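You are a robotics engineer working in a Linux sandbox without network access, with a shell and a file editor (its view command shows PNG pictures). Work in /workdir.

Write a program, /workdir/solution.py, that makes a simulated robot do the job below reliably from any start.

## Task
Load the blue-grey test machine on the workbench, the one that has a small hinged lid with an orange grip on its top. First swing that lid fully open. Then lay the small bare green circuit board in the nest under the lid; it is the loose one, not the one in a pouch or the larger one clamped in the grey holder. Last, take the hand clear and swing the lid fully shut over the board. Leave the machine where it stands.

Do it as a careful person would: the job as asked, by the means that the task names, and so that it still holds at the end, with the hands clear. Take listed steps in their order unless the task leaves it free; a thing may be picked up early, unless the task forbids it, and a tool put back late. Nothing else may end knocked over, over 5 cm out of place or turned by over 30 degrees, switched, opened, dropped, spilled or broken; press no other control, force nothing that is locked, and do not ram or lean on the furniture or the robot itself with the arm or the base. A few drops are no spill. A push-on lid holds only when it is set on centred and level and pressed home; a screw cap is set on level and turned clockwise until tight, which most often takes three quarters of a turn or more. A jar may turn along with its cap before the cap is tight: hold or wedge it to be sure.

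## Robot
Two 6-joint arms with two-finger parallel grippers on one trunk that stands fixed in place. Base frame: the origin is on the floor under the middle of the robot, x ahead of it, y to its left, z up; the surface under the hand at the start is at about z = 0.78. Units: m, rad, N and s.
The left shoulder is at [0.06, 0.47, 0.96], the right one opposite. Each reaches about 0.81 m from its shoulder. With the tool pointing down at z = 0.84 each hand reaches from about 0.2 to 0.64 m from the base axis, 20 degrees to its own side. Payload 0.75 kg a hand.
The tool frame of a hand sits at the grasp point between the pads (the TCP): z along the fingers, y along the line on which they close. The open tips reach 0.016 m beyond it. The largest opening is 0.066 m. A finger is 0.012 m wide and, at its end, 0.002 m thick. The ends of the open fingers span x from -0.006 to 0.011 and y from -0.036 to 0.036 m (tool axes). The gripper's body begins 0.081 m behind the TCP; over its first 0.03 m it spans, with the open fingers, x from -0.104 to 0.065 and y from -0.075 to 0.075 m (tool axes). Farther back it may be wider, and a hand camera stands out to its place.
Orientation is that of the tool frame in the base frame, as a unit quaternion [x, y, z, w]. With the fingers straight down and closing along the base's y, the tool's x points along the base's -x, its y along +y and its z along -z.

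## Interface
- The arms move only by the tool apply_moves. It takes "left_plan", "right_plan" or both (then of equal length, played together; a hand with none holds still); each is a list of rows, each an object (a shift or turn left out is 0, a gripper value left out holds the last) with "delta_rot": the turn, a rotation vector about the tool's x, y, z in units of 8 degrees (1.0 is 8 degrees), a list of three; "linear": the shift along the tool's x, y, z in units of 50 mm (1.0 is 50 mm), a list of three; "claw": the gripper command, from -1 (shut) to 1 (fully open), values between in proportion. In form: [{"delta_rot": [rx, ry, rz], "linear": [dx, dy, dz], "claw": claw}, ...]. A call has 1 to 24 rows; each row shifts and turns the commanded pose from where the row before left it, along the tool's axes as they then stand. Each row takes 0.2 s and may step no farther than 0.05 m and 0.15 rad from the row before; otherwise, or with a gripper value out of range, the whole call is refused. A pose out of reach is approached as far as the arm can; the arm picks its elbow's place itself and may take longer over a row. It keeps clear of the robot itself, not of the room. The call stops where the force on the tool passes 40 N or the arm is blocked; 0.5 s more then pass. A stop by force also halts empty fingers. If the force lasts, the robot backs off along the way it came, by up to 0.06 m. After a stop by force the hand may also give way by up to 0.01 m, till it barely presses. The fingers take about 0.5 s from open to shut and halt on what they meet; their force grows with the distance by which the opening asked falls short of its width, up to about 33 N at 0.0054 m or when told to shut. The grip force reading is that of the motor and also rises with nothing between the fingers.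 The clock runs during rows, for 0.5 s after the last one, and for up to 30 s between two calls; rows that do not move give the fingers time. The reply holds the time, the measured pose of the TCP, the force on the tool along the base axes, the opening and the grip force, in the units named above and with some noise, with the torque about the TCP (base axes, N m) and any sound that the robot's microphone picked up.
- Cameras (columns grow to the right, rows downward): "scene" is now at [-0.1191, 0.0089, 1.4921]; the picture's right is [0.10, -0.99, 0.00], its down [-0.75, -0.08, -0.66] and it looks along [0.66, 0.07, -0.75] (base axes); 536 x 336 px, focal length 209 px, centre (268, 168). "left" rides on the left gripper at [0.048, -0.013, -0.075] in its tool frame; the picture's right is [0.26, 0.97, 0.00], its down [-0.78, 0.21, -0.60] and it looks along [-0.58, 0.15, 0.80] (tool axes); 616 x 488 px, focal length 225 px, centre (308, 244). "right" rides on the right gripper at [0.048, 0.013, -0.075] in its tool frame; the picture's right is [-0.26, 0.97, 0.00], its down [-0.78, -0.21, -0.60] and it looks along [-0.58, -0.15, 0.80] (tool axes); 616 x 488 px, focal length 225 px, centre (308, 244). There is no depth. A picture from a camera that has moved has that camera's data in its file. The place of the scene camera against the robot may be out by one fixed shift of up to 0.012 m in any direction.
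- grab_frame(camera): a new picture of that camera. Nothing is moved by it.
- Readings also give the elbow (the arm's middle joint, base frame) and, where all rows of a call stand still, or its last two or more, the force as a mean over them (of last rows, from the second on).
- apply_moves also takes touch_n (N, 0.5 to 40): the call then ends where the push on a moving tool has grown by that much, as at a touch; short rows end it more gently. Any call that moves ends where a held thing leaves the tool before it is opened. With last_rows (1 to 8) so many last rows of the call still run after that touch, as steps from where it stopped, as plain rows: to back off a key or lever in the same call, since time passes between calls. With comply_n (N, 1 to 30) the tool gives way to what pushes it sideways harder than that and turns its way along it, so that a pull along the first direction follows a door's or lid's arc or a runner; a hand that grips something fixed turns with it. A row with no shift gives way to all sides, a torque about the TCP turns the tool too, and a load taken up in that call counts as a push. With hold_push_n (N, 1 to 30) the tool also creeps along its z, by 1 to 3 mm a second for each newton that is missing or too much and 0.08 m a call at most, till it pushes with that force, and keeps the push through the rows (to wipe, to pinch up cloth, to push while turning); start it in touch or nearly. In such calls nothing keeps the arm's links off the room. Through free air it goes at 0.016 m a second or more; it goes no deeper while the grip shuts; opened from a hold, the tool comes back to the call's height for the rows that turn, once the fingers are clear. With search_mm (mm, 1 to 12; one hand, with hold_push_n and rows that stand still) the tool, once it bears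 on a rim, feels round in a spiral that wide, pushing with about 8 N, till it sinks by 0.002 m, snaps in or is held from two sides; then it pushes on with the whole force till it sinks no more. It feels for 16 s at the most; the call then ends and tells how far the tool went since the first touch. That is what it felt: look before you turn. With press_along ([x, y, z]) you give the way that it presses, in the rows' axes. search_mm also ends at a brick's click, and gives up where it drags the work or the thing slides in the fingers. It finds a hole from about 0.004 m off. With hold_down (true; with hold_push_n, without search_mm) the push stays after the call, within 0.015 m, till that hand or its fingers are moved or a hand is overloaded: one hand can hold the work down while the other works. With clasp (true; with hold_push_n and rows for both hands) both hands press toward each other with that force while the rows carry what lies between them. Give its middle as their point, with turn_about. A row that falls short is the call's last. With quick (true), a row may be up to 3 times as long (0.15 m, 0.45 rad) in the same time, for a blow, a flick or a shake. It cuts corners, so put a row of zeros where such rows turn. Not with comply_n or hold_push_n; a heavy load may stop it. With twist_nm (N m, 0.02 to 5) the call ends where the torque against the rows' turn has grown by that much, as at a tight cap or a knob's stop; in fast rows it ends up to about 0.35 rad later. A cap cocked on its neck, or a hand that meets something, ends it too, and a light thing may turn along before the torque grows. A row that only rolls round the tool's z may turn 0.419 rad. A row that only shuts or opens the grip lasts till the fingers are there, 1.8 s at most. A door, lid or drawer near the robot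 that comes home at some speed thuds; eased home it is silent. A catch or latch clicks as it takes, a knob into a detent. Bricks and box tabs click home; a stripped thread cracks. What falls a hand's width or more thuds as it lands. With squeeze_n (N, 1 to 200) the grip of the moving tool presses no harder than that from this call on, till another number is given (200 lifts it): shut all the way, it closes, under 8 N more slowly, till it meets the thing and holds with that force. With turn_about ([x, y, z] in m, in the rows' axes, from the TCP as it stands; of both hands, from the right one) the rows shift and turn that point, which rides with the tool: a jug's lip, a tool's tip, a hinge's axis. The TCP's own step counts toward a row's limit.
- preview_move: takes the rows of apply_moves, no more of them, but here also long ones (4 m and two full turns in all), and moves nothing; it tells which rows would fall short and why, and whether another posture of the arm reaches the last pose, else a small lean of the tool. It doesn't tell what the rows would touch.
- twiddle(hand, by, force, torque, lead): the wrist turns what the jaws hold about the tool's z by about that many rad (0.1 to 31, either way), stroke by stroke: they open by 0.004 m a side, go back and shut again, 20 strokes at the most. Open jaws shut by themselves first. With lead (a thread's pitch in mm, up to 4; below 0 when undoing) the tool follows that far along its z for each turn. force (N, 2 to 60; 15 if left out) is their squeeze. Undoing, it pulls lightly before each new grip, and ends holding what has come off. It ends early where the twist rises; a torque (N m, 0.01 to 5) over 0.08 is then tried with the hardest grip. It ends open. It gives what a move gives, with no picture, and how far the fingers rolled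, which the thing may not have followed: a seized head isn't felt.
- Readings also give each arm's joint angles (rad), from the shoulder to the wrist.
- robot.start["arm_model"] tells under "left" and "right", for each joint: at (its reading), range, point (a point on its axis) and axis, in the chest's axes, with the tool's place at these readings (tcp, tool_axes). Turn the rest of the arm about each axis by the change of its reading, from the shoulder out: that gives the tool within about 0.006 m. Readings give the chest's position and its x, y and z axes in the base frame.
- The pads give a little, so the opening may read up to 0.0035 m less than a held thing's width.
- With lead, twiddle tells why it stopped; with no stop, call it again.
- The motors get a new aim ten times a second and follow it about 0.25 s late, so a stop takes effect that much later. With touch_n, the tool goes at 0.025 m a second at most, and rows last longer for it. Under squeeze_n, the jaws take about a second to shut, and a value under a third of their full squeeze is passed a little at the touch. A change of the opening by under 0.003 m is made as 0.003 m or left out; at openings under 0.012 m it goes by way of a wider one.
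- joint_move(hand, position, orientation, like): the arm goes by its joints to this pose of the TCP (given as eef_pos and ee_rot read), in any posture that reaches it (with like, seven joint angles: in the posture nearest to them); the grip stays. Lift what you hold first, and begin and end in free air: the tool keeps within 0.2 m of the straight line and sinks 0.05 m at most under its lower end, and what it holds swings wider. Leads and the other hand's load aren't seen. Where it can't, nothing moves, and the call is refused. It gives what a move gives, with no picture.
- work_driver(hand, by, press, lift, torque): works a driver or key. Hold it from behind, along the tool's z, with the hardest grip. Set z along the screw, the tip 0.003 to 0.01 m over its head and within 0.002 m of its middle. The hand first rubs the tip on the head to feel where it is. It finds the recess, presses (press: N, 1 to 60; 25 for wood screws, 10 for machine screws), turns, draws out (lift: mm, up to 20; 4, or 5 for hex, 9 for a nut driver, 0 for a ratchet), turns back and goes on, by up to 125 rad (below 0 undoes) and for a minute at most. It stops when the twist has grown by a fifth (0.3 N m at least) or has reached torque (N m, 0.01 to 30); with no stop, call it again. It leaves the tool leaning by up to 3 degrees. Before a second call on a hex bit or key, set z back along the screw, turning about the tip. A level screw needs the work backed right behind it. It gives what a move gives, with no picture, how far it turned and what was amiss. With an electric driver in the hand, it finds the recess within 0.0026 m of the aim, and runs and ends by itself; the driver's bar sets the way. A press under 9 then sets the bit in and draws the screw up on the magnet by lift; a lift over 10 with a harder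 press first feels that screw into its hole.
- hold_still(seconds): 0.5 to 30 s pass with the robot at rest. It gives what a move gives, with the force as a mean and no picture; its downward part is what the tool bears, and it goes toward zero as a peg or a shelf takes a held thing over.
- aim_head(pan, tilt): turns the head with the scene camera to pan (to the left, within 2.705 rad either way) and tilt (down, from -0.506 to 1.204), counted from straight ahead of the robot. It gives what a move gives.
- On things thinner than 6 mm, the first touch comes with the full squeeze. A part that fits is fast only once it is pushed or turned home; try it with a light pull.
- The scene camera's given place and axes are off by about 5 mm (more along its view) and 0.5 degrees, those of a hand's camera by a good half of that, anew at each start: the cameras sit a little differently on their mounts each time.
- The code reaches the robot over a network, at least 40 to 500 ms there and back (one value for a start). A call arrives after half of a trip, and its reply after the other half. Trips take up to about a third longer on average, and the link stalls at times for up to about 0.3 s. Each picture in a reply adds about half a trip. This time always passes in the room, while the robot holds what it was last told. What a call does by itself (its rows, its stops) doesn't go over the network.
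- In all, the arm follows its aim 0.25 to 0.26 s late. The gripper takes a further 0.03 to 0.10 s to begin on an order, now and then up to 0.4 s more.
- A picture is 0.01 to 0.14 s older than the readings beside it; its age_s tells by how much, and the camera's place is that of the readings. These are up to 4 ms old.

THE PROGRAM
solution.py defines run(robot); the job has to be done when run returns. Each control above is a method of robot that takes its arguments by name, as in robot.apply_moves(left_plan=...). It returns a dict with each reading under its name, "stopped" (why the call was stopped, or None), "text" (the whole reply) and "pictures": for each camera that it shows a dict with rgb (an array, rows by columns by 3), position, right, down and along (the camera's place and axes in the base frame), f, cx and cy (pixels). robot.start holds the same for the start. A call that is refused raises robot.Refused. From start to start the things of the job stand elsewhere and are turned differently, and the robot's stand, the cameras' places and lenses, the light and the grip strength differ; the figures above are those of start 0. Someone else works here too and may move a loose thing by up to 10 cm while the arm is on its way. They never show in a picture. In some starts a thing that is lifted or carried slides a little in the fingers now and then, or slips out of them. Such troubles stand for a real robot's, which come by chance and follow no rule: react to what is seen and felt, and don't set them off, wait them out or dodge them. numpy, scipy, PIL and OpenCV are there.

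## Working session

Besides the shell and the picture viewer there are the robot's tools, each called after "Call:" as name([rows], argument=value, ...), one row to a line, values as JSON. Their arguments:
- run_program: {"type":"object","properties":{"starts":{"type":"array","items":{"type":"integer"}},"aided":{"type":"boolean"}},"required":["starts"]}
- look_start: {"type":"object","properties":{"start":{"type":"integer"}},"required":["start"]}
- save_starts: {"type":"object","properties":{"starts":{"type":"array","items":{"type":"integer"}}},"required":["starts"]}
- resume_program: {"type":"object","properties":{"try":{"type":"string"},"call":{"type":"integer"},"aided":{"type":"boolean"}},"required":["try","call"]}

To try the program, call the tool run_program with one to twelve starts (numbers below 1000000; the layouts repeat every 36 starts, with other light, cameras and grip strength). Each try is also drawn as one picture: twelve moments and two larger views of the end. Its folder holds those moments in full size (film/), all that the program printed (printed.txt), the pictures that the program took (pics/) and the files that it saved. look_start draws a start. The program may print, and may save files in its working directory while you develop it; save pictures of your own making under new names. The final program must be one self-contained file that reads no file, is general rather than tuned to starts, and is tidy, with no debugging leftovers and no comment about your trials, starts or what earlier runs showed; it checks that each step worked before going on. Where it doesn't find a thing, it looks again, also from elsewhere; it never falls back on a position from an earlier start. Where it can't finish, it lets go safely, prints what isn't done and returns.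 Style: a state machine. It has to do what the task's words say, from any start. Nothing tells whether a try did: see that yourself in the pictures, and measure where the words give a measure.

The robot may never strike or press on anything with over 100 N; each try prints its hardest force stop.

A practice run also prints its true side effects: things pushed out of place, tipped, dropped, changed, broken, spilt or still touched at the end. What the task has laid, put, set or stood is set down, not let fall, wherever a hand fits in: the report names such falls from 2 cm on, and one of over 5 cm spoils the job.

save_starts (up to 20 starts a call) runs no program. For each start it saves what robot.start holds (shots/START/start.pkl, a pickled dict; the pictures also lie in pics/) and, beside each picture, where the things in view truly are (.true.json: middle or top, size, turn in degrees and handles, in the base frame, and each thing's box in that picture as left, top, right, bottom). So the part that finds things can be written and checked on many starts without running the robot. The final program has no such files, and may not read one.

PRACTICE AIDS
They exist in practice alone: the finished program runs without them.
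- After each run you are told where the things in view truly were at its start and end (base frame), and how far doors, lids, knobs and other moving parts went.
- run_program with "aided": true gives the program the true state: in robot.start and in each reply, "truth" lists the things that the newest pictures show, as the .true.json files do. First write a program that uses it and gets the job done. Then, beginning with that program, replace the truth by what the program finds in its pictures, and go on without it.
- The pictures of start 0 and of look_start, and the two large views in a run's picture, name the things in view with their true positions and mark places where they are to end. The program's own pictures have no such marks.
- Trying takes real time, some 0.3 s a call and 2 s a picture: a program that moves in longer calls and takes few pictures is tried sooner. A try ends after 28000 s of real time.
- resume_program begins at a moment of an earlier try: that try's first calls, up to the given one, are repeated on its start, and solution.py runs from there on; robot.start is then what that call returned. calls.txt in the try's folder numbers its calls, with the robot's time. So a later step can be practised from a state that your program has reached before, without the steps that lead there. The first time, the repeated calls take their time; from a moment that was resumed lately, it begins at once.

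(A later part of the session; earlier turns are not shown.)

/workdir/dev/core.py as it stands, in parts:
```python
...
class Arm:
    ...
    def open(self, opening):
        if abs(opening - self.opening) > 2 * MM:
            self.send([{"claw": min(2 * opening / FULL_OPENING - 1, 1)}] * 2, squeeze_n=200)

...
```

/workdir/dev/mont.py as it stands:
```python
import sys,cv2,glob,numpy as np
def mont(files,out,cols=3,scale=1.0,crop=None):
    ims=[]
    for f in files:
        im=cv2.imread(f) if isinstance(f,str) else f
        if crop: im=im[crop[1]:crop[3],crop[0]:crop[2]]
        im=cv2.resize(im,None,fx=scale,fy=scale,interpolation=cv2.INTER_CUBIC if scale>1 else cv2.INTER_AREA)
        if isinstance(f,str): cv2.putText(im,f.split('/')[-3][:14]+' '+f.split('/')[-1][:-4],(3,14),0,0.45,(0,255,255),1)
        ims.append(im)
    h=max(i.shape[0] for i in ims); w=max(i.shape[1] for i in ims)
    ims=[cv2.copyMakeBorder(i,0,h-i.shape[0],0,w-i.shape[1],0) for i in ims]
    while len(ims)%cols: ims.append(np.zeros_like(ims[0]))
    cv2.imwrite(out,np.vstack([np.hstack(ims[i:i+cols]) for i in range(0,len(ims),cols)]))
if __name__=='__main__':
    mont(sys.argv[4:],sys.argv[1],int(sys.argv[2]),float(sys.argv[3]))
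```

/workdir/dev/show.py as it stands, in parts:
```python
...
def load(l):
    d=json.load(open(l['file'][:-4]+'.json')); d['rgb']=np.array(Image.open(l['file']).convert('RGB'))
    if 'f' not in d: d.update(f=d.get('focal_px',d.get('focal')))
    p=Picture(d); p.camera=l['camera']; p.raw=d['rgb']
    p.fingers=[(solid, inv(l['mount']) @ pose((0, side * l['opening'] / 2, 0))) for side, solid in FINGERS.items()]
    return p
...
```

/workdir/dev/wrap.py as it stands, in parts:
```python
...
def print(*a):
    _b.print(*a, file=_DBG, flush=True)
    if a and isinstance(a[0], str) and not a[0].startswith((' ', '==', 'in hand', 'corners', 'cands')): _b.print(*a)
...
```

```bash
cd /workdir; sed -n 860,1090p dev/core.py; cat dev/wrap.py; cat dev/mk.sh; cat dev/t2.py; cat dev/show.py
```

```text
        raise Trouble("the lid is out of reach")

    def swing_lid(self, goal):
        """Pinch the grip's ends, follow its arc to an angle, let go and see how far the lid went."""
        arm = self.arm
        arm.move(arm.drawn_in(backed(self.lid_hold(self.lid_angle), 0.03)))
        self.sight_machine(arm.look())
        arm.open(54 * MM)
        hold = self.lid_hold(self.lid_angle)
        arm.move(backed(hold, 0.012), within=2 * MM)
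        arm.move(hold, step=0.006)
        arm.shut(30 if self.lid_angle < 10 * DEG else 12)
        if not 26 * MM < arm.opening < 47 * MM:
            raise Trouble("the lid's grip is not between the fingers")
        angles = np.linspace(self.lid_angle, goal, int(abs(goal - self.lid_angle) / (4 * DEG)) + 2)[1:]
        if self.lid_angle < 10 * DEG and len(angles) > 8:
            arm.push(*map(self.lid_hold, angles[:7]))
            arm.shut(12)
            angles = angles[7:]
        arm.push(*map(self.lid_hold, angles))
        self.lid_angle = np.clip(goal, 0, LID_OPEN)
        arm.push(arm.hand)
        arm.open(54 * MM)
        arm.move(arm.drawn_in(backed(arm.hand, 0.03)))
        self.watch_machine()

    def grasps(self, arm, board):
        """Poses (with the width held) in which an arm can take the board, the best first."""
        found = []
        for turn, width in ((0, BOARD_SIZE[1]), (90 * DEG, BOARD_SIZE[0])):
            heading = arm.handy(yaw_of(board) + turn)
            for pitch in np.array([22, 28, 34] if arm is self.loader else [0, 10, 20, 30]) * DEG:
                hand = raised(hand_pose(board[:3, 3], heading, pitch), TIP_HALF_WIDTH * np.sin(pitch))
                if arm.reaches(hand) and arm.reaches(backed(hand, 0.03)):
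                    room = clearance(inv(self.machine) @ hand, width + 12 * MM, self.lid_angle)
                    found.append((min(room, 0), hand, width))
        return [item[1:] for item in sorted(found, key=lambda item: -item[0])]

    def taker(self, board):
        """The arm that is to take the board."""
        for arm in sorted(self.arms, key=lambda arm: arm is not self.loader):
            if self.grasps(arm, board):
                return arm
        raise Trouble("the board is out of reach")

    def holds_board(self):
        return self.held is not None and abs(self.arm.opening - self.held_width) < 4 * MM

    def hand_for(self, board):
        """The hand's pose that puts the held board at this place, either way round."""
        options = [board @ flat(0, 0, 0, turn) @ inv(self.held) for turn in (0, np.pi)]
        return min(options, key=lambda hand: abs(yaw_of(hand @ flat(0, 0, 0, np.pi))
                                                 - self.arm.inward * 30 * DEG))

    def carry(self, *hands, within=None):
        try:
            self.arm.move(*hands, step=0.02, within=within)
        finally:
            self.board = self.arm.hand @ self.held
        if not self.holds_board():
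            raise Trouble("the board has slipped out of the fingers")

    def carry_to_front(self, goal):
        """Carry the board low round the machine to a pose in front of it."""
        hand = self.arm.hand
        out = hand @ np.eye(4)
        out[:3, 3] += self.machine[:3, 0] * min((inv(self.machine) @ goal)[0, 3] - (inv(self.machine) @ hand)[0, 3], 0)
        self.carry(out, goal)

    def put_board(self, place):
        """Set the held board down at a place and take the fingers off it."""
        arm = self.arm
        goal = self.hand_for(place)
        self.carry(raised(goal, 12 * MM), within=1.5 * MM)
        height = arm.set_down(goal)
        if not self.holds_board():
            raise Trouble("the board has slipped out of the fingers")
        arm.open(self.held_width + 10 * MM)
        self.board, self.held = place, None
        arm.move(raised(backed(arm.hand, 0.015), 0.015), step=0.012)

    # ------------------------------------------------------------------------ states

    def find_machine(self):
        for arm in self.arms:
            arm.park()
        self.arm = None
        for aim in (None, (0, 0.85), (0.45, 0.9), (-0.45, 0.9), (0, 1.15)):
            if aim:
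                self.robot.aim_head(pan=aim[0], tilt=aim[1])
            self.machine = find_machine(Picture(self.robot.grab_frame(camera="scene")["pictures"]["scene"]))
            if self.machine is not None:
                nest = (self.machine @ NEST)[:3, 3]
                self.loader = min(self.arms, key=lambda arm: norm(arm.shoulder - nest))
                return State.OPEN_LID
        raise Trouble("the machine is not to be seen")

    def open_lid(self):
        self.use(self.loader)
        self.watch_machine()
        if self.lid_angle < LID_OPEN - 2.5 * DEG:
            self.swing_lid(LID_OPEN + (3 + self.visits[State.OPEN_LID]) * DEG)
        if self.lid_angle < LID_OPEN - 2.5 * DEG:
            raise Trouble("the lid is not fully open")
        self.undone = ["lay the board in the nest", "shut the lid"]
        return State.FIND_BOARD

    def places_to_look(self):
        if self.board is not None:
            yield self.board[:2, 3]
        if self.arm is not None:
            self.arm.park()
        picture = Picture(self.robot.grab_frame(camera="scene")["pictures"]["scene"])
        xs, ys = np.arange(0.15, 0.62, 0.002), np.arange(-0.55, 0.45, 0.002)
        for _, place in find_boards(picture, xs, ys, BENCH_Z)[:3]:
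            yield place[:2, 3]
        for y, x in itertools.product((-0.22, 0, -0.42, 0.22), (-0.12, 0.04)):
            yield apply(self.machine, (x, y, 0))[:2]

    def find_board(self):
        for point in self.places_to_look():
            arm = self.use(min(self.arms, key=lambda arm: norm(arm.shoulder[:2] - point)))
            arm.travel(arm.drawn_in(hand_pose((*point, BENCH_Z + 0.15), 0, 0)))
            arm.open(FULL_OPENING)
            self.board = self.sight_board(arm.look(), point, 0.16)
            if self.board is not None:
                return State.PICK_BOARD
        raise Trouble("the board is not to be seen")

    def pick_board(self):
        arm = self.use(self.taker(self.board))
        hand, width = self.grasps(arm, self.board)[0]
        arm.travel(arm.drawn_in(backed(hand, 0.08)))
        for _ in range(4):
            picture = arm.look()
            self.sight_machine(picture)
            board = self.sight_board(picture, self.board[:2, 3], 0.05)
            if board is None:
                raise Trouble("the board is not where it was")
            self.board = board
            if not self.grasps(arm, board):
                raise Trouble("the board is out of this arm's reach")
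            hand, width = self.grasps(arm, board)[0]
            way = gap(backed(hand, 0.018), arm.hand)
            if norm(way[:3]) < 6 * MM and norm(way[3:]) < 6 * DEG:
                break
            arm.open(width + 18 * MM)
            arm.move(backed(hand, 0.018), within=2 * MM)
        else:
            raise Trouble("the hand did not come over the board")
        if arm.set_down(hand) > 4 * MM:
            raise Trouble("something is under the fingers")
        arm.shut(14)
        self.held, self.held_width = inv(hand) @ flat(*board[:3, 3], yaw_of(board)), width - 0.7 * MM
        if not self.holds_board():
            raise Trouble("the fingers missed the board")
        self.carry(raised(hand, CARRY_HEIGHT))
        direct = arm is self.loader and width == BOARD_SIZE[1]
        return State.LAY_BOARD if direct else State.PASS_BOARD

    def pass_board(self):
        """Set the board down square before the machine, where the loading arm can take it."""
        arm = self.arm
        for y in sorted(np.arange(-0.15, 0.15, 0.01), key=lambda y: abs(y - NEST[1, 3])):
            place = self.machine @ flat(HANDOVER_X, y, 0)
            if arm.reaches(self.hand_for(place), spare=0.025) and self.grasps(self.loader, place):
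                break
        else:
            raise Trouble("there is no place that both arms reach")
        self.carry_to_front(raised(self.hand_for(place), arm.hand[2, 3] - self.hand_for(place)[2, 3]))
        self.put_board(place)
        return State.PICK_BOARD

    def lay_board(self):
        arm = self.arm
        nest = self.machine @ NEST
        over = raised(self.hand_for(nest), 20 * MM)
        if not self.over_machine(self.board):
            front = self.hand_for(self.machine @ flat(HANDOVER_X, NEST[1, 3], CARRY_HEIGHT))
            self.carry_to_front(front)
            self.carry(raised(front, over[2, 3] - front[2, 3]), over)
        else:
            self.carry(over)
        picture = arm.look()
        self.sight_machine(picture)
        fit = Fit(picture, BOARD, inv(arm.mount) @ self.held, np.diag(np.square(IN_HAND_DOUBT)))
        print("in hand", _mm(untwist(inv(fit.guess) @ fit.place)), fit.share, fit.count)
        if fit.share > 0.5:
            self.held = self.held @ pose(((inv(fit.guess) @ fit.place)[0, 3], 0, 0))
        self.put_board(nest)
        return State.CHECK_NEST

    def check_nest(self):
        arm = self.arm
        nest = self.machine @ NEST
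        arm.move(arm.drawn_in(backed(hand_pose(nest[:3, 3], yaw_of(nest), NEST_PITCH), 0.05)))
        arm.open(FULL_OPENING)
        picture = arm.look()
        self.sight_machine(picture)
        board = self.sight_board(picture, nest[:2, 3], 0.05)
        if board is None:
            raise Trouble("the board is not seen in the nest")
        self.board = board
        corners = apply(inv(nest) @ board, BOARD[0].corners)
        print("corners", np.abs(corners).max(0) * 1000, tilt_of(board) / DEG)
        if (np.abs(corners[:, :2]) > NEST_HALF + 0.5 * MM).any():
            return State.PICK_BOARD
        self.undone = ["shut the lid"]
        return State.SHUT_LID

    def shut_lid(self):
        self.use(self.loader)
        self.watch_machine()
        if self.lid_angle > 1.5 * DEG:
            self.swing_lid(-(3 + 2 * self.visits[State.SHUT_LID]) * DEG)
        if self.lid_angle > 1.5 * DEG:
            raise Trouble("the lid is not fully shut")
        return State.DONE


def run(robot):
    Job(robot).run()


# ================= development wrapper (not part of the final program)
import pickle as _pickle, time as _time, traceback as _tb
np.set_printoptions(precision=1, suppress=True, linewidth=200)
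_LOG = []
import builtins as _b
_DBG = open('debug.txt', 'w')
def print(*a):
    _b.print(*a, file=_DBG, flush=True)
    if a and isinstance(a[0], str) and not a[0].startswith((' ', '==', 'in hand', 'corners', 'cands')): _b.print(*a)
_T = {}
def _mm(v): return np.round(np.r_[np.array(v[:3]) * 1000, np.array(v[3:]) / DEG], 1)
def _truth(r):
    t = r.get('truth')
    if isinstance(t, dict): t = t['things']
    for x in t or []: _T[x['name']] = x
    return {x['name']: x for x in t or []}
class _Robot:
    def __init__(s, r): s.r = r; s.start = r.start; s.Refused = r.Refused; s.n = 0; s.t = 0; _truth(r.start)
    def __getattr__(s, name):
        f = getattr(s.r, name)
        def g(**kw):
            r = f(**kw); s.n += 1; s.t = r.get('time', s.t)
            extra = [l for l in r['text'].split('\n') if l and not l.startswith(('left', 'right', 'chest', 'head', 'time'))] if name != 'grab_frame' else []
            if extra: print('      text:', extra)
            t = _truth(r)
            if name == 'grab_frame' and t:
                b = t.get('radio module'); l = t.get('tester lid')
                print('      TRUE', 'board %s yaw %s tilt %s' % (b['centre'], b['yaw'] + 90, b['tilt']) if b else '', 'lid %s' % l['now'] if l else '')
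            s.last = r
            return r
        return g
def _patch(cls, name):
    def deco(f):
        old = getattr(cls, name)
        setattr(cls, name, lambda self, *a, **k: f(old, self, *a, **k))
    return deco
@_patch(Arm, 'push')
def _(old, s, *goals, **k):
    lag = old(s, *goals, **k)
    print(f'   [{s.robot.n} t{s.robot.t}] {s.side} -> {goals[-1][:3,3]*1000} miss {-_mm(gap(goals[-1], s.hand))} w {s.opening*1000:.1f} F {s.robot.last[s.side+"_wrist_force"]}')
    return lag
@_patch(Arm, 'shut')
def _(old, s, q):
    old(s, q); print(f'   [{s.robot.n}] {s.side} shut {q}: w {s.opening*1000:.1f} force {s.robot.last[s.side+"_gripper_force"]}')
@_patch(Arm, 'look')
def _(old, s):
    m = s.mount_share; p = old(s); p.n = s.robot.n; p.side = s.side
    if s.mount_share != m: print(f'   mount {s.side} share {s.mount_share:.2f}', _mm(untwist(inv(s.given_mount) @ s.mount)))
    _LOG.append(dict(kind='look', n=p.n, side=s.side, camera=p.camera, read=s.read, joints=s.joints, mount=s.mount, opening=s.opening, truth=dict(_T)))
    return p
@_patch(Arm, 'sight')
def _(old, s, picture, place, *a, **k):
    h = s.hand; t = _time.process_time(); out = old(s, picture, place, *a, **k); fit = out[1]
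    print(f'   [{picture.n}] sight {s.side} {"machine" if fit.hinged else "board"} share {fit.share:.2f} n {fit.count} lid {fit.angle/DEG:.1f} innov {_mm(untwist(inv(fit.guess) @ fit.place))} dhand {_mm(gap(s.hand, h))} err {_mm(gap(s.hand, s.read))}',
          '' if out[0] is None else f'at {out[0][:3,3]*1000} yaw {yaw_of(out[0])/DEG:.1f}', f'{_time.process_time()-t:.1f}s')
    return out
for _s in State:
    if hasattr(Job, _s.name.lower()):
        @_patch(Job, _s.name.lower())
        def _(old, s, _n=_s.name):
            print(f'== {_n} call {s.robot.n} t {s.robot.t}'); return old(s)
@_patch(Job, 'watch_machine')
def _(old, s):
    old(s); print(f'   LID MEASURED {s.lid_angle/DEG:.1f}')
@_patch(Arm, 'set_down')
def _(old, s, *a, **k):
    h = old(s, *a, **k); print(f'   SET DOWN at {h*1000:.1f}'); return h
_fit_init = Fit.__init__
def _init(s, picture, *a, **k):
    _fit_init(s, picture, *a, **k)
    _LOG.append(dict(kind='fit', n=getattr(picture, 'n', -1), side=getattr(picture, 'side', 'scene'), machine=bool(s.hinged), guess=s.guess, place=s.place, angle=s.angle, doubt=s.doubt, share=s.share, count=s.count, fingers=[(f.shade, (f.corners * 1000).tolist(), p) for f, p in picture.fingers]))
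Fit.__init__ = _init
_run = run
def run(robot):
    try: _run(_Robot(robot))
    except Exception: print(_tb.format_exc())
    _pickle.dump(_LOG, open('log.pkl', 'wb'))
#!/bin/sh
cd /workdir; cat dev/core.py $1 dev/wrap.py > solution.py; python3 -m py_compile solution.py
import sys,time,pickle,json; sys.path.insert(0,'dev')
import core; from core import *
np.set_printoptions(precision=3,suppress=True,linewidth=150)
for s in range(36):
    d=pickle.load(open(f'shots/{s}/start.pkl','rb')); th={}
    for c in ('scene','right'): th.update({t['name']:t for t in json.load(open(f'shots/{s}/pics/000_{c}.true.json'))['things']})
    pic=Picture(d['pictures']['scene']); t=time.time(); M=find_machine(pic); t1=time.time()-t
    out=f"{s} "+(f"{((M[:2,3]-th['module tester']['centre'][:2])*1000).round(0)} {yaw_of(M)/DEG:.1f}" if M is not None else 'NONE')+f" {t1:.1f}s |"
    b=np.array(th['radio module']['centre'][:2]); t=time.time()
    for sc,B in find_boards(pic,np.arange(0.15,0.7,0.002),np.arange(-0.6,0.4,0.002),0.78)[:4]:
        e=norm(B[:2,3]-b); out+=f" {sc:.3f}"+(f"* e{e*1000:.0f} y{half_turn(yaw_of(B)-(th['radio module']['yaw']+90)*DEG)/DEG:.0f}" if e<0.03 else f"@{B[0,3]:.2f},{B[1,3]:.2f}")
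    print(out,f'{time.time()-t:.1f}s')
"""draw the fits of a run: show.py run n1 n2 ... (call numbers) -> v/fit.png"""
import sys,pickle,glob,json; sys.path.insert(0,'dev')
from core import *
from mont import mont
from PIL import Image
def pics(run):
    out={}
    for l in pickle.load(open(run+'/log.pkl','rb')):
        if l['kind']=='look': out[l['n']]=l
    files=[f for f in sorted(glob.glob(run+'/pics/*.png')) if not f.split('/')[-1].startswith('000') and 'scene' not in f]
    for (n,l),f in zip(sorted(out.items()),files): l['file']=f; assert l['side'] in f
    return out
def load(l):
    d=json.load(open(l['file'][:-4]+'.json')); d['rgb']=np.array(Image.open(l['file']).convert('RGB'))
    if 'f' not in d: d.update(f=d.get('focal_px',d.get('focal')))
    p=Picture(d); p.camera=l['camera']; p.raw=d['rgb']
    p.fingers=[(solid, inv(l['mount']) @ pose((0, side * l['opening'] / 2, 0))) for side, solid in FINGERS.items()]
    return p
if __name__=='__main__':
    run='runs/'+sys.argv[1]; P=pics(run); log=pickle.load(open(run+'/log.pkl','rb')); ims=[]
    for n in map(int,sys.argv[2:]):
        p=load(P[n]); im=np.ascontiguousarray(p.raw[...,::-1])
        for f in log:
            if f['kind']=='fit' and f['n']==n:
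                o=Outline(p,MACHINE if f['machine'] else BOARD,LID if f['machine'] else (),f['place'],f['angle'],3*MM)
                for x in o.pixels: im[int(round(x[1])),int(round(x[0]))]=(0,0,255) if f['machine'] else (255,0,255)
        cv2.putText(im,f'{sys.argv[1]} {n}',(3,14),0,0.5,(255,0,0),1); ims.append(im)
    mont(ims,'v/fit.png',min(3,len(ims)),1.0 if len(ims)>2 else 1.5)
```

View /workdir/start0/pics/000_scene.png

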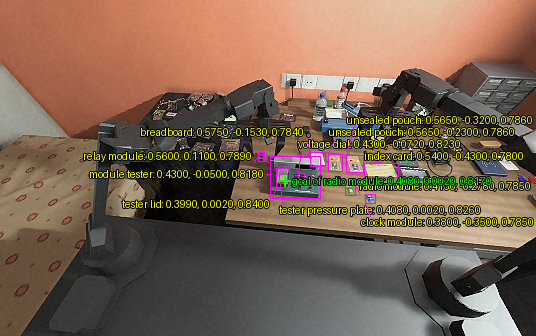

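```bash
cd /workdir; ls runs; ls runs/011_start0 runs/011_start0/pics | head -80; cat shots/0/pics/000_scene.true.json | head -c 3500; cat dev/mont.py
```

```text
003_start3
004_start0
005_start8
006_start8
007_start7
008_start7
009_start7
010_start7
011_start0
011_start12
011_start15
011_start17
011_start18
011_start5
012_start0
012_start5
runs/011_start0:
calls.txt
debug.txt
film
film.png
log.pkl
pics
printed.txt
solution.py

runs/011_start0/pics:
000_left.json
000_left.png
000_right.json
000_right.png
000_scene.json
000_scene.png
003_scene.json
003_scene.png
006_left.json
006_left.png
008_left.json
008_left.png
011_left.json
011_left.png
030_left.json
030_left.png
033_scene.json
033_scene.png
035_right.json
035_right.png
038_right.json
038_right.png
041_right.json
041_right.png
044_right.json
044_right.png
057_right.json
057_right.png
061_left.json
061_left.png
067_right.json
067_right.png
071_left.json
071_left.png
076_right.json
076_right.png
080_left.json
080_left.png
085_right.json
085_right.png
089_left.json
089_left.png
094_right.json
094_right.png
098_left.json
098_left.png
103_right.json
103_right.png
107_left.json
107_left.png
111_right.json
111_right.png
115_left.json
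115_left.png
120_right.json
120_right.png
124_left.json
124_left.png
128_right.json
128_right.png
132_left.json
132_left.png
{"time_s": 0.0, "things": [{"name": "tester lid", "centre": [0.399, 0.002, 0.84], "handles": [[0.372, 0.002, 0.85]], "moves": "turns", "axis": [0.0, 1.0, 0.0], "pivot": [0.449, 0.002, 0.84], "now": -0.0, "shut_open": [0.0, 95.0], "box": [276, 168, 289, 187]}, {"name": "radio module", "centre": [0.413, -0.278, 0.785], "size": [0.022, 0.042, 0.01], "yaw": 110.0, "tilt": 0, "foot_top_z": [0.78, 0.79], "box": [345, 185, 355, 195]}, {"name": "tester nest", "top": [0.408, 0.002, 0.817], "size": [0.044, 0.064], "yaw": -90.0}, {"name": "tester pressure plate", "centre": [0.408, 0.002, 0.826], "moves": "slides", "axis": [0.0, 0.0, 1.0], "now": -0.0, "shut_open": [0.0, 0.012], "box": [279, 174, 287, 181]}, {"name": "test button", "centre": [0.378, -0.068, 0.816], "handles": [[0.378, -0.068, 0.817]], "moves": "slides", "axis": [0.0, 0.0, -1.0], "now": -0.0, "shut_open": [0.0, 0.002]}, {"name": "voltage dial", "centre": [0.43, -0.072, 0.823], "handles": [[0.43, -0.072, 0.825]], "moves": "turns", "axis": [0.0, 0.0, -1.0], "pivot": [0.43, -0.072, 0.814], "now": 0.0, "shut_open": [0.0, 270.0], "box": [298, 173, 304, 180]}, {"name": "module tester", "centre": [0.43, -0.05, 0.818], "size": [0.19, 0.15, 0.076], "yaw": -90.0, "tilt": 0, "foot_top_z": [0.78, 0.856], "box": [270, 156, 320, 198]}, {"name": "tester power switch", "centre": [0.428, -0.122, 0.828], "handles": [[0.427, -0.122, 0.831]], "moves": "turns", "axis": [0.0, 1.0, 0.0], "pivot": [0.434, -0.122, 0.815], "now": -0.0, "shut_open": [0.0, 50.0]}, {"name": "flash button", "centre": [0.378, -0.108, 0.816], "handles": [[0.378, -0.108, 0.817]], "moves": "slides", "axis": [0.0, 0.0, -1.0], "now": -0.0, "shut_open":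 [0.0, 0.002]}, {"name": "clock module", "centre": [0.38, -0.35, 0.785], "size": [0.024, 0.036, 0.01], "yaw": -70.0, "tilt": 0, "foot_top_z": [0.78, 0.79], "box": [365, 194, 375, 203]}, {"name": "unsealed pouch", "centre": [0.565, -0.23, 0.786], "size": [0.056, 0.104, 0.012], "yaw": -92.0, "tilt": 0, "foot_top_z": [0.78, 0.792], "box": [328, 154, 342, 171]}, {"name": "unsealed pouch", "centre": [0.565, -0.32, 0.786], "size": [0.056, 0.104, 0.012], "yaw": -87.0, "tilt": 0, "foot_top_z": [0.78, 0.792], "box": [346, 155, 363, 172]}, {"name": "relay module", "centre": [0.55, 0.05, 0.789], "size": [0.026, 0.048, 0.017], "yaw": -102.0, "tilt": 0, "foot_top_z": [0.78, 0.797]}, {"name": "relay module", "centre": [0.56, 0.11, 0.789], "size": [0.026, 0.048, 0.017], "yaw": -85.0, "tilt": 0, "foot_top_z": [0.78, 0.797], "box": [258, 152, 264, 161]}, {"name": "breadboard", "centre": [0.575, -0.153, 0.784], "size": [0.054, 0.083, 0.008], "yaw": -83.0, "tilt": 0, "foot_top_z": [0.78, 0.788], "box": [310, 152, 325, 166]}, {"name": "index card", "centre": [0.54, -0.43, 0.78], "size": [0.127, 0.076, 0.0], "yaw": -87.0, "tilt": 0, "foot_top_z": [0.78, 0.78], "box": [364, 163, 398, 177]}]}import sys,cv2,glob,numpy as np
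def mont(files,out,cols=3,scale=1.0,crop=None):
    ims=[]
    for f in files:
        im=cv2.imread(f) if isinstance(f,str) else f
        if crop: im=im[crop[1]:crop[3],crop[0]:crop[2]]
        im=cv2.resize(im,None,fx=scale,fy=scale,interpolation=cv2.INTER_CUBIC if scale>1 else cv2.INTER_AREA)
        if isinstance(f,str): cv2.putText(im,f.split('/')[-3][:14]+' '+f.split('/')[-1][:-4],(3,14),0,0.45,(0,255,255),1)
        ims.append(im)
    h=max(i.shape[0] for i in ims); w=max(i.shape[1] for i in ims)
    ims=[cv2.copyMakeBorder(i,0,h-i.shape[0],0,w-i.shape[1],0) for i in ims]
    while len(ims)%cols: ims.append(np.zeros_like(ims[0]))
    cv2.imwrite(out,np.vstack([np.hstack(ims[i:i+cols]) for i in range(0,len(ims),cols)]))
if __name__=='__main__':
    mont(sys.argv[4:],sys.argv[1],int(sys.argv[2]),float(sys.argv[3]))
```

```bash
cd /workdir; python3 - <<'E'
import json,pickle,numpy as np
for s in range(36):
    th={}
    L=[]
    for c in ('scene','right','left'):
        for t in json.load(open(f'shots/{s}/pics/000_{c}.true.json'))['things']:
            th[t['name']]=t
    d=pickle.load(open(f'shots/{s}/start.pkl','rb'))
    m=th['module tester']['centre']; b=th['radio module']; c=th.get('clock module')
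    print(s,m[:2],th['module tester']['yaw'],'board',b['centre'][:2],'rel',np.round(np.array(b['centre'][:2])-m[:2],3),'yaw',(b['yaw']+180)%180-90,'clock',c and c['centre'][:2], np.round(d['chest position'],3))
E
cat runs/011_start5/debug.txt | head -70
```

```text
0 [0.43, -0.05] -90.0 board [0.413, -0.278] rel [-0.017 -0.228] yaw 20.0 clock [0.38, -0.35] [-0.    0.    0.96]
1 [0.48, 0.0] -90.0 board [0.35, -0.201] rel [-0.13  -0.201] yaw -47.0 clock [0.43, -0.3] [-0.   -0.    0.96]
2 [0.43, 0.0] -90.0 board [0.266, -0.142] rel [-0.164 -0.142] yaw 20.0 clock [0.38, -0.3] [-0.   -0.    0.96]
3 [0.43, 0.0] -90.0 board [0.284, -0.108] rel [-0.146 -0.108] yaw -46.0 clock [0.38, -0.3] [-0.    0.    0.96]
4 [0.43, -0.05] -90.0 board [0.293, -0.211] rel [-0.137 -0.161] yaw 49.0 clock [0.38, -0.35] [-0.   -0.    0.96]
5 [0.43, 0.05] -90.0 board [0.287, -0.174] rel [-0.143 -0.224] yaw 13.0 clock [0.38, -0.25] [ 0.   -0.    0.96]
6 [0.48, 0.0] -90.0 board [0.396, -0.249] rel [-0.084 -0.249] yaw -1.0 clock [0.43, -0.3] [-0.    0.    0.96]
7 [0.43, 0.0] -90.0 board [0.44, -0.283] rel [ 0.01  -0.283] yaw 19.0 clock [0.38, -0.3] [-0.    0.    0.96]
8 [0.43, 0.05] -90.0 board [0.443, -0.196] rel [ 0.013 -0.246] yaw -23.0 clock [0.38, -0.25] [0.   0.   0.96]
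9 [0.43, 0.0] -90.0 board [0.453, -0.195] rel [ 0.023 -0.195] yaw 14.0 clock [0.38, -0.3] [0.   0.   0.96]
10 [0.43, 0.0] -90.0 board [0.435, -0.244] rel [ 0.005 -0.244] yaw -40.0 clock [0.38, -0.3] [0.   0.   0.96]
11 [0.43, 0.0] -90.0 board [0.41, -0.229] rel [-0.02  -0.229] yaw -28.0 clock [0.38, -0.3] [-0.   -0.    0.96]
12 [0.43, 0.05] -90.0 board [0.396, -0.107] rel [-0.034 -0.157] yaw 59.0 clock [0.38, -0.25] [0.   0.   0.96]
13 [0.43, -0.05] -90.0 board [0.292, -0.264] rel [-0.138 -0.214] yaw 37.0 clock [0.38, -0.35] [0.   0.   0.96]
14 [0.48, 0.0] -90.0 board [0.479, -0.161] rel [-0.001 -0.161] yaw 33.0 clock [0.43, -0.3] [-0.   -0.    0.96]
15 [0.48, 0.0] -90.0 board [0.503, -0.172] rel [ 0.023 -0.172] yaw -65.0 clock [0.43, -0.3] [0.   0.   0.96]
16 [0.43, 0.0] -90.0 board [0.342, -0.183] rel [-0.088 -0.183] yaw 89.0 clock [0.38, -0.3] [-0.   -0.    0.96]
17 [0.48, 0.0] -90.0 board [0.37, -0.129] rel [-0.11  -0.129] yaw 28.0 clock [0.43, -0.3] [0.   0.   0.96]
18 [0.48, -0.05] -90.0 board [0.337, -0.249] rel [-0.143 -0.199] yaw -20.0 clock [0.43, -0.35] [-0.   -0.    0.96]
19 [0.48, 0.0] -90.0 board [0.353, -0.201] rel [-0.127 -0.201] yaw -83.0 clock [0.43, -0.3] [ 0.   -0.    0.96]
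20 [0.43, -0.05] -90.0 board [0.439, -0.277] rel [ 0.009 -0.227] yaw -49.0 clock [0.38, -0.35] [0.   0.   0.96]
21 [0.43, 0.0] -90.0 board [0.409, -0.202] rel [-0.021 -0.202] yaw 70.0 clock [0.38, -0.3] [ 0.   -0.    0.96]
22 [0.43, 0.0] -90.0 board [0.31, -0.244] rel [-0.12  -0.244] yaw 5.0 clock [0.38, -0.3] [0.   0.   0.96]
23 [0.43, 0.0] -90.0 board [0.287, -0.258] rel [-0.143 -0.258] yaw 44.0 clock [0.38, -0.3] [-0.   -0.    0.96]
24 [0.43, 0.05] -90.0 board [0.39, -0.149] rel [-0.04  -0.199] yaw 87.0 clock [0.38, -0.25] [ 0.   -0.    0.96]
25 [0.43, 0.0] -90.0 board [0.366, -0.192] rel [-0.064 -0.192] yaw 3.0 clock [0.38, -0.3] [0.   0.   0.96]
26 [0.43, 0.0] -90.0 board [0.307, -0.249] rel [-0.123 -0.249] yaw 24.0 clock [0.38, -0.3] [ 0.   -0.    0.96]
27 [0.43, -0.05] -90.0 board [0.313, -0.256] rel [-0.117 -0.206] yaw 44.0 clock [0.38, -0.35] [-0.    0.    0.96]
28 [0.43, 0.0] -90.0 board [0.45, -0.199] rel [ 0.02  -0.199] yaw -19.0 clock [0.38, -0.3] [ 0.   -0.    0.96]
29 [0.43, -0.05] -90.0 board [0.319, -0.257] rel [-0.111 -0.207] yaw -6.0 clock [0.38, -0.35] [-0.   -0.    0.96]
30 [0.43, 0.0] -90.0 board [0.46, -0.166] rel [ 0.03  -0.166] yaw -19.0 clock [0.38, -0.3] [-0.    0.    0.96]
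31 [0.43, -0.05] -90.0 board [0.474, -0.33] rel [ 0.044 -0.28 ] yaw -83.0 clock [0.38, -0.35] [ 0.   -0.    0.96]
32 [0.43, 0.0] -90.0 board [0.326, -0.193] rel [-0.104 -0.193] yaw 74.0 clock [0.38, -0.3] [-0.    0.    0.96]
33 [0.43, 0.0] -90.0 board [0.37, -0.158] rel [-0.06  -0.158] yaw 18.0 clock [0.38, -0.3] [0.   0.   0.96]
34 [0.43, -0.05] -90.0 board [0.285, -0.302] rel [-0.145 -0.252] yaw 9.0 clock [0.38, -0.35] [0.   0.   0.96]
35 [0.43, 0.0] -90.0 board [0.379, -0.215] rel [-0.051 -0.215] yaw -24.0 clock [0.38, -0.3] [-0.   -0.    0.96]
== FIND_MACHINE call 0 t 0
   [1 t2.1] left -> [ 270.1  328.9 1000. ] miss [-1.6 -1.4  4.5 -0.8 -0.6 -0.2] w 66.0 F [10.6, -8.7, 4.5]
   [2 t4.9] right -> [ 270.1 -329.1 1000. ] miss [-1.9 -0.8  4.6  1.  -0.6  0. ] w 66.0 F [10.2, 7.8, 4.5]
      TRUE board [0.287, -0.174, 0.785] yaw 13.0 tilt 0 lid -0.0
== OPEN_LID call 3 t 4.9
   [4 t10.1] left -> [376.6 101.1 925. ] miss [-0.1 -1.  -0.5  0.  -0.1  0.2] w 66.0 F [2.8, -2.8, 5.5]
      TRUE board [0.287, -0.174, 0.785] yaw 13.0 tilt 0 lid -0.0
   mount left share 0.90 [-1.7  1.8  4.1 -0.  -0.1 -0.1]
   [5] sight left machine share 0.84 n 372 lid 0.2 innov [ 5.7 14.6 -4.3  5.7 -1.9 -7.5] dhand [-7.6 -7.5  1.1 -5.6  1.9  7.4] err [-7.6 -7.5  1.1 -5.6  1.9  7.4] at [429.8  49.2 778.7] yaw -0.4 0.4s
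   LID MEASURED 0.2
   [6 t13.8] left -> [376.6 101.1 925. ] miss [-1.4  0.2 -2.   0.   0.4  0.3] w 66.0 F [-10.6, 15.6, -3.5]
      TRUE board [0.287, -0.174, 0.785] yaw 13.0 tilt 0 lid -0.0
   [7] sight left machine share 0.81 n 362 lid 0.3 innov [-1.4  0.5 -1.3  0.1  0.1  0. ] dhand [ 1.  -0.3  0.9 -0.1 -0.1 -0. ] err [-6.8 -7.6  1.3 -5.8  1.7  7.3] at [431.2  48.8 779.9] yaw -0.3 0.5s
   LID MEASURED 0.3
   [8 t17.4] left -> [359.8 101.2 877.4] miss [-0.5  0.4 -4.4  0.6  0.5  0. ] w 66.0 F [5.3, -6.4, 2.7]
      TRUE board [0.287, -0.174, 0.785] yaw 13.0 tilt 0 lid -0.0
   [9] sight left machine share 0.84 n 334 lid -0.7 innov [ 2.9 -0.1  1.6  0.6 -0.1 -0.1] dhand [-2.6  0.6 -1.7 -0.5  0.1  0.1] err [-9.7 -5.3 -1.7 -6.8  2.2  7.2] at [431.5  48.7 780.1] yaw -0.3 0.4s
   [11 t20.7] left -> [367.4 101.2 861.1] miss [ 1.1 -0.6  2.4 -0.3 -0.5 -0.3] w 54.0 F [-8.9, 13.8, 1.1]
   [12 t21.8] left -> [367.4 101.2 861.1] miss [ 1.  -0.2  1.5 -0.1 -0.2 -0. ] w 54.0 F [-8.5, 13.3, 0.2]
   [13 t23.1] left -> [372.4 101.1 850.2] miss [ 0.8 -0.6  1.4  0.1 -0.2  0.2] w 54.0 F [-8.3, 11.4, 2.7]
   [14] left shut 30: w 29.4 force 33.2
   [15 t27.4] left -> [387.5 101.  885.6] miss [-5.3 -0.8 -8.8  0.7  0.8 -0.2] w 29.6 F [-4.9, -0.1, -10.6]
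   [16] left shut 12: w 29.8 force 14.2
   [17 t33.5] left -> [476.6 100.6 913.8] miss [-4.7 -1.8  1.  -0.2  0.2  0. ] w 29.8 F [-19.8, 18.0, 0.5]
   [18 t34.5] left -> [472.   98.8 914.9] miss [-0.2  0.1  0.   0.   0.2  0. ] w 29.8 F [-16.3, 16.9, -2.1]
   [20 t37.1] left -> [459.9  99.5 940.8] miss [ 0.9  0.9 -7.5  0.8  0.7  0. ] w 53.8 F [-1.6, 3.0, -8.6]
   [21 t38.9] left -> [376.6 101.1 925. ] miss [ 0.7 -1.1  0.7 -0.1 -0.3 -0.5] w 53.8 F [3.0, -2.8, 5.8]
      TRUE board [0.287, -0.174, 0.785] yaw 13.0 tilt 0 lid 95.0
   [23] sight left machine share 0.69 n 406 lid 95.3 innov [-2.4  0.1 -1.  -0.2  0.2  0.2] dhand [ 2.  -0.4  0.9  0.2 -0.2 -0.2] err [-6.8 -7.7  0.7 -6.   1.5  7.2] at [431.3  48.9 780. ] yaw -0.3 0.5s
   LID MEASURED 95.4
== FIND_BOARD call 23 t 40.3
   [24 t45.5] left -> [ 270.1  328.9 1000. ] miss [-0.2 -1.2  1.7 -0.9 -0.7  0.2] w 65.8 F [10.1, -8.0, 3.7]
      TRUE board [0.287, -0.174, 0.785] yaw 13.0 tilt 0 lid 95.0
   [26 t51.2] right -> [376.   -2.9 925. ] miss [ 0.8  1.4  0.4  0.2  0.3 -0.1] w 66.0 F [1.4, 0.7, 4.8]
      TRUE board [0.287, -0.174, 0.785] yaw 13.0 tilt 0 lid 95.0
   mount right share 0.91 [ 1.6  0.3 -0.7  0.  -0.   0.3]
   [27] sight right machine share 0.79 n 353 lid 95.4 innov [-11.9  12.1  -0.    2.2   1.7   0.9] dhand [ 6.8 -5.7  0.4 -2.2 -1.7 -0.9] err [ 6.8 -5.7  0.4 -2.2 -1.7 -0.9] at [431.5  48.9 779.4] yaw -0.3 0.5s
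   LID MEASURED 95.4
   [28 t55.2] right -> [ 561.1 -230.   930. ] miss [-2.4  1.3 -3.8  0.5  0.8  0.1] w 66.0 F [-23.4, -11.1, -4.1]
      TRUE board [0.287, -0.174, 0.785] yaw 13.0 tilt 0 lid 95.0
   [29] sight right board share 0.56 n 110 lid 0.0 innov [ 1.4 -5.6  3.5 -0.1  0.1  2.8] dhand [0. 0. 0. 0. 0. 0.] err [ 3.3 -7.3 -0.7 -2.6 -0.8 -0.7]  0.1s
   [29] sight right board share 0.58 n 110 lid 0.0 innov [ 1.4  5.3  6.2  0.1 -1.2  9.8] dhand [0. 0. 0. 0. 0. 0.] err [ 3.3 -7.3 -0.7 -2.6 -0.8 -0.7]  0.1s
   [30 t60.0] right -> [ 526.4 -169.2  930. ] miss [-0.3  0.5  0.7  0.2  0.1  0.1] w 66.0 F [-22.8, -16.5, -5.5]
      TRUE board [0.287, -0.174, 0.785] yaw 13.0 tilt 0 lid 95.0
   [31] sight right board share 0.55 n 110 lid 0.0 innov [-0.4  3.2  3.6  0.5 -0.2 -1.3] dhand [0. 0. 0. 0. 0. 0.] err [ 4.1 -7.1 -0.7 -2.5 -1.  -0.7]  0.1s
   [31] sight right board share 0.55 n 94 lid 0.0 innov [ 1.6  3.8 -0.4  0.3 -0.1 10. ] dhand [0. 0. 0. 0. 0. 0.] err [ 4.1 -7.1 -0.7 -2.5 -1.  -0.7]  0.1s
   [32 t66.3] right -> [ 606. -450.  930.] miss [ 1.9  2.6 -0.   0.7 -0.4  0.2] w 66.0 F [23.2, 2.0, 6.1]
      TRUE board [0.287, -0.174, 0.785] yaw 13.0 tilt 0 lid 95.0
   [33] sight right board share 0.53 n 110 lid 0.0 innov [  4.5  -5.2   2.8  -0.5  -0.5 -41.1] dhand [0. 0. 0. 0. 0. 0.] err [ 0.6 -7.  -0.7 -2.4 -0.2 -0.7]  0.1s
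   [33] sight right board share 0.22 n 110 lid 0.0 innov [-3.1  1.9 -0.1  0.2  0.3  0.4] dhand [0. 0. 0. 0. 0. 0.] err [ 0.6 -7.  -0.7 -2.4 -0.2 -0.7]  0.1s
   [33] sight right board share 0.08 n 72 lid 0.0 innov [-0.1  2.5 -0.5  0.2  0.1  0.2] dhand [0. 0. 0. 0. 0. 0.] err [ 0.6 -7.  -0.7 -2.4 -0.2 -0.7]  0.1s
   [33] sight right board share 0.50 n 54 lid 0.0 innov [ 0.6 -0.6  0.1 -0.  -0.  -2.7] dhand [0. 0. 0. 0. 0. 0.] err [ 0.6 -7.  -0.7 -2.4 -0.2 -0.7]  0.1s
   [33] sight right board share 0.30 n 110 lid 0.0 innov [26.9  2.1  0.2  0.2 -2.5  6.9] dhand [0. 0. 0. 0. 0. 0.] err [ 0.6 -7.  -0.7 -2.4 -0.2 -0.7]  0.1s
   [34 t73.4] right -> [ 310.1 -170.5  930. ] miss [ 2.6 -1.1  4.   0.5 -0.9  0.1] w 66.0 F [3.1, 1.6, 5.6]
      TRUE board [0.287, -0.174, 0.785] yaw 13.0 tilt 0 lid 95.0
   [35] sight right board share 0.98 n 110 lid 0.0 innov [-0.1  0.6  0.2 -0.   0.1 -5.8] dhand [ 0.1 -0.2 -0.1  0.  -0.1  0.2] err [ 5.3 -6.3 -0.7 -2.3 -1.5 -0.1] at [ 288.2 -171.4  780. ] yaw 12.4 0.1s
== PICK_BOARD call 35 t 73.4
   [36 t78.8] right -> [ 270.1 -329.1 1000. ] miss [-0.9 -0.4  3.8  0.8 -0.6 -0.1] w 66.0 F [9.5, 8.3, 3.4]
   [37 t83.4] left -> [ 280.1 -134.7  853.1] miss [ 0.5 -0.9 -1.9  0.2 -0.5 -0.1] w 65.8 F [2.9, -6.7, 5.1]
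      TRUE board [0.287, -0.174, 0.785] yaw 13.0 tilt 0 lid 95.0
   [38] sight left machine share 0.00 n 0 lid 95.4 innov [ 0.  0.  0.  0. -0.  0.] dhand [0. 0. 0. 0. 0. 0.] err [-5.7 -6.1  5.9 -3.4  5.   7.3]  0.0s
   [38] sight left board share 0.45 n 110 lid 0.0 innov [-6.1 -2.4  2.2 -0.7  0.5 17.6] dhand [0. 0. 0. 0. 0. 0.] err [-5.7 -6.1  5.9 -3.4  5.   7.3]  0.1s
   [38] sight left board share 0.18 n 110 lid 0.0 innov [-1.5  3.3 -0.8  0.4  0.2 -3.5] dhand [0. 0. 0. 0. 0. 0.] err [-5.7 -6.1  5.9 -3.4  5.   7.3]  0.1s
PICK_BOARD: the board is not where it was
   [39 t85.7] left -> [ 276.7 -116.6  884.9] miss [  0.9   0.3 -11.3   1.3   0.1   0.1] w 65.8 F [8.7, -24.8, -1.8]
== FIND_BOARD call 39 t 85.7
   [40 t89.9] left -> [ 270.1  328.9 1000. ] miss [-2.1  0.6  1.  -0.7 -0.6  0. ] w 65.8 F [9.7, -7.7, 3.3]
   [41 t92.2] right -> [ 288.2 -171.4  930. ] miss [ 0.5 -0.2  1.6 -0.1 -0.2 -0. ] w 66.0 F [-0.1, 0.2, 4.6]
      TRUE board [0.287, -0.174, 0.785] yaw 13.0 tilt 0 lid 95.0
   [42] sight right board share 1.00 n 110 lid 0.0 innov [-0.9 -0.2  0.9 -0.1  0.2  6.2] dhand [ 0.2 -0.  -0.8  0.2 -0.2 -0.2] err [ 5.8 -6.2 -1.5 -2.1 -1.7 -0.2] at [ 288.5 -170.8  780. ] yaw 12.1 0.1s
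```

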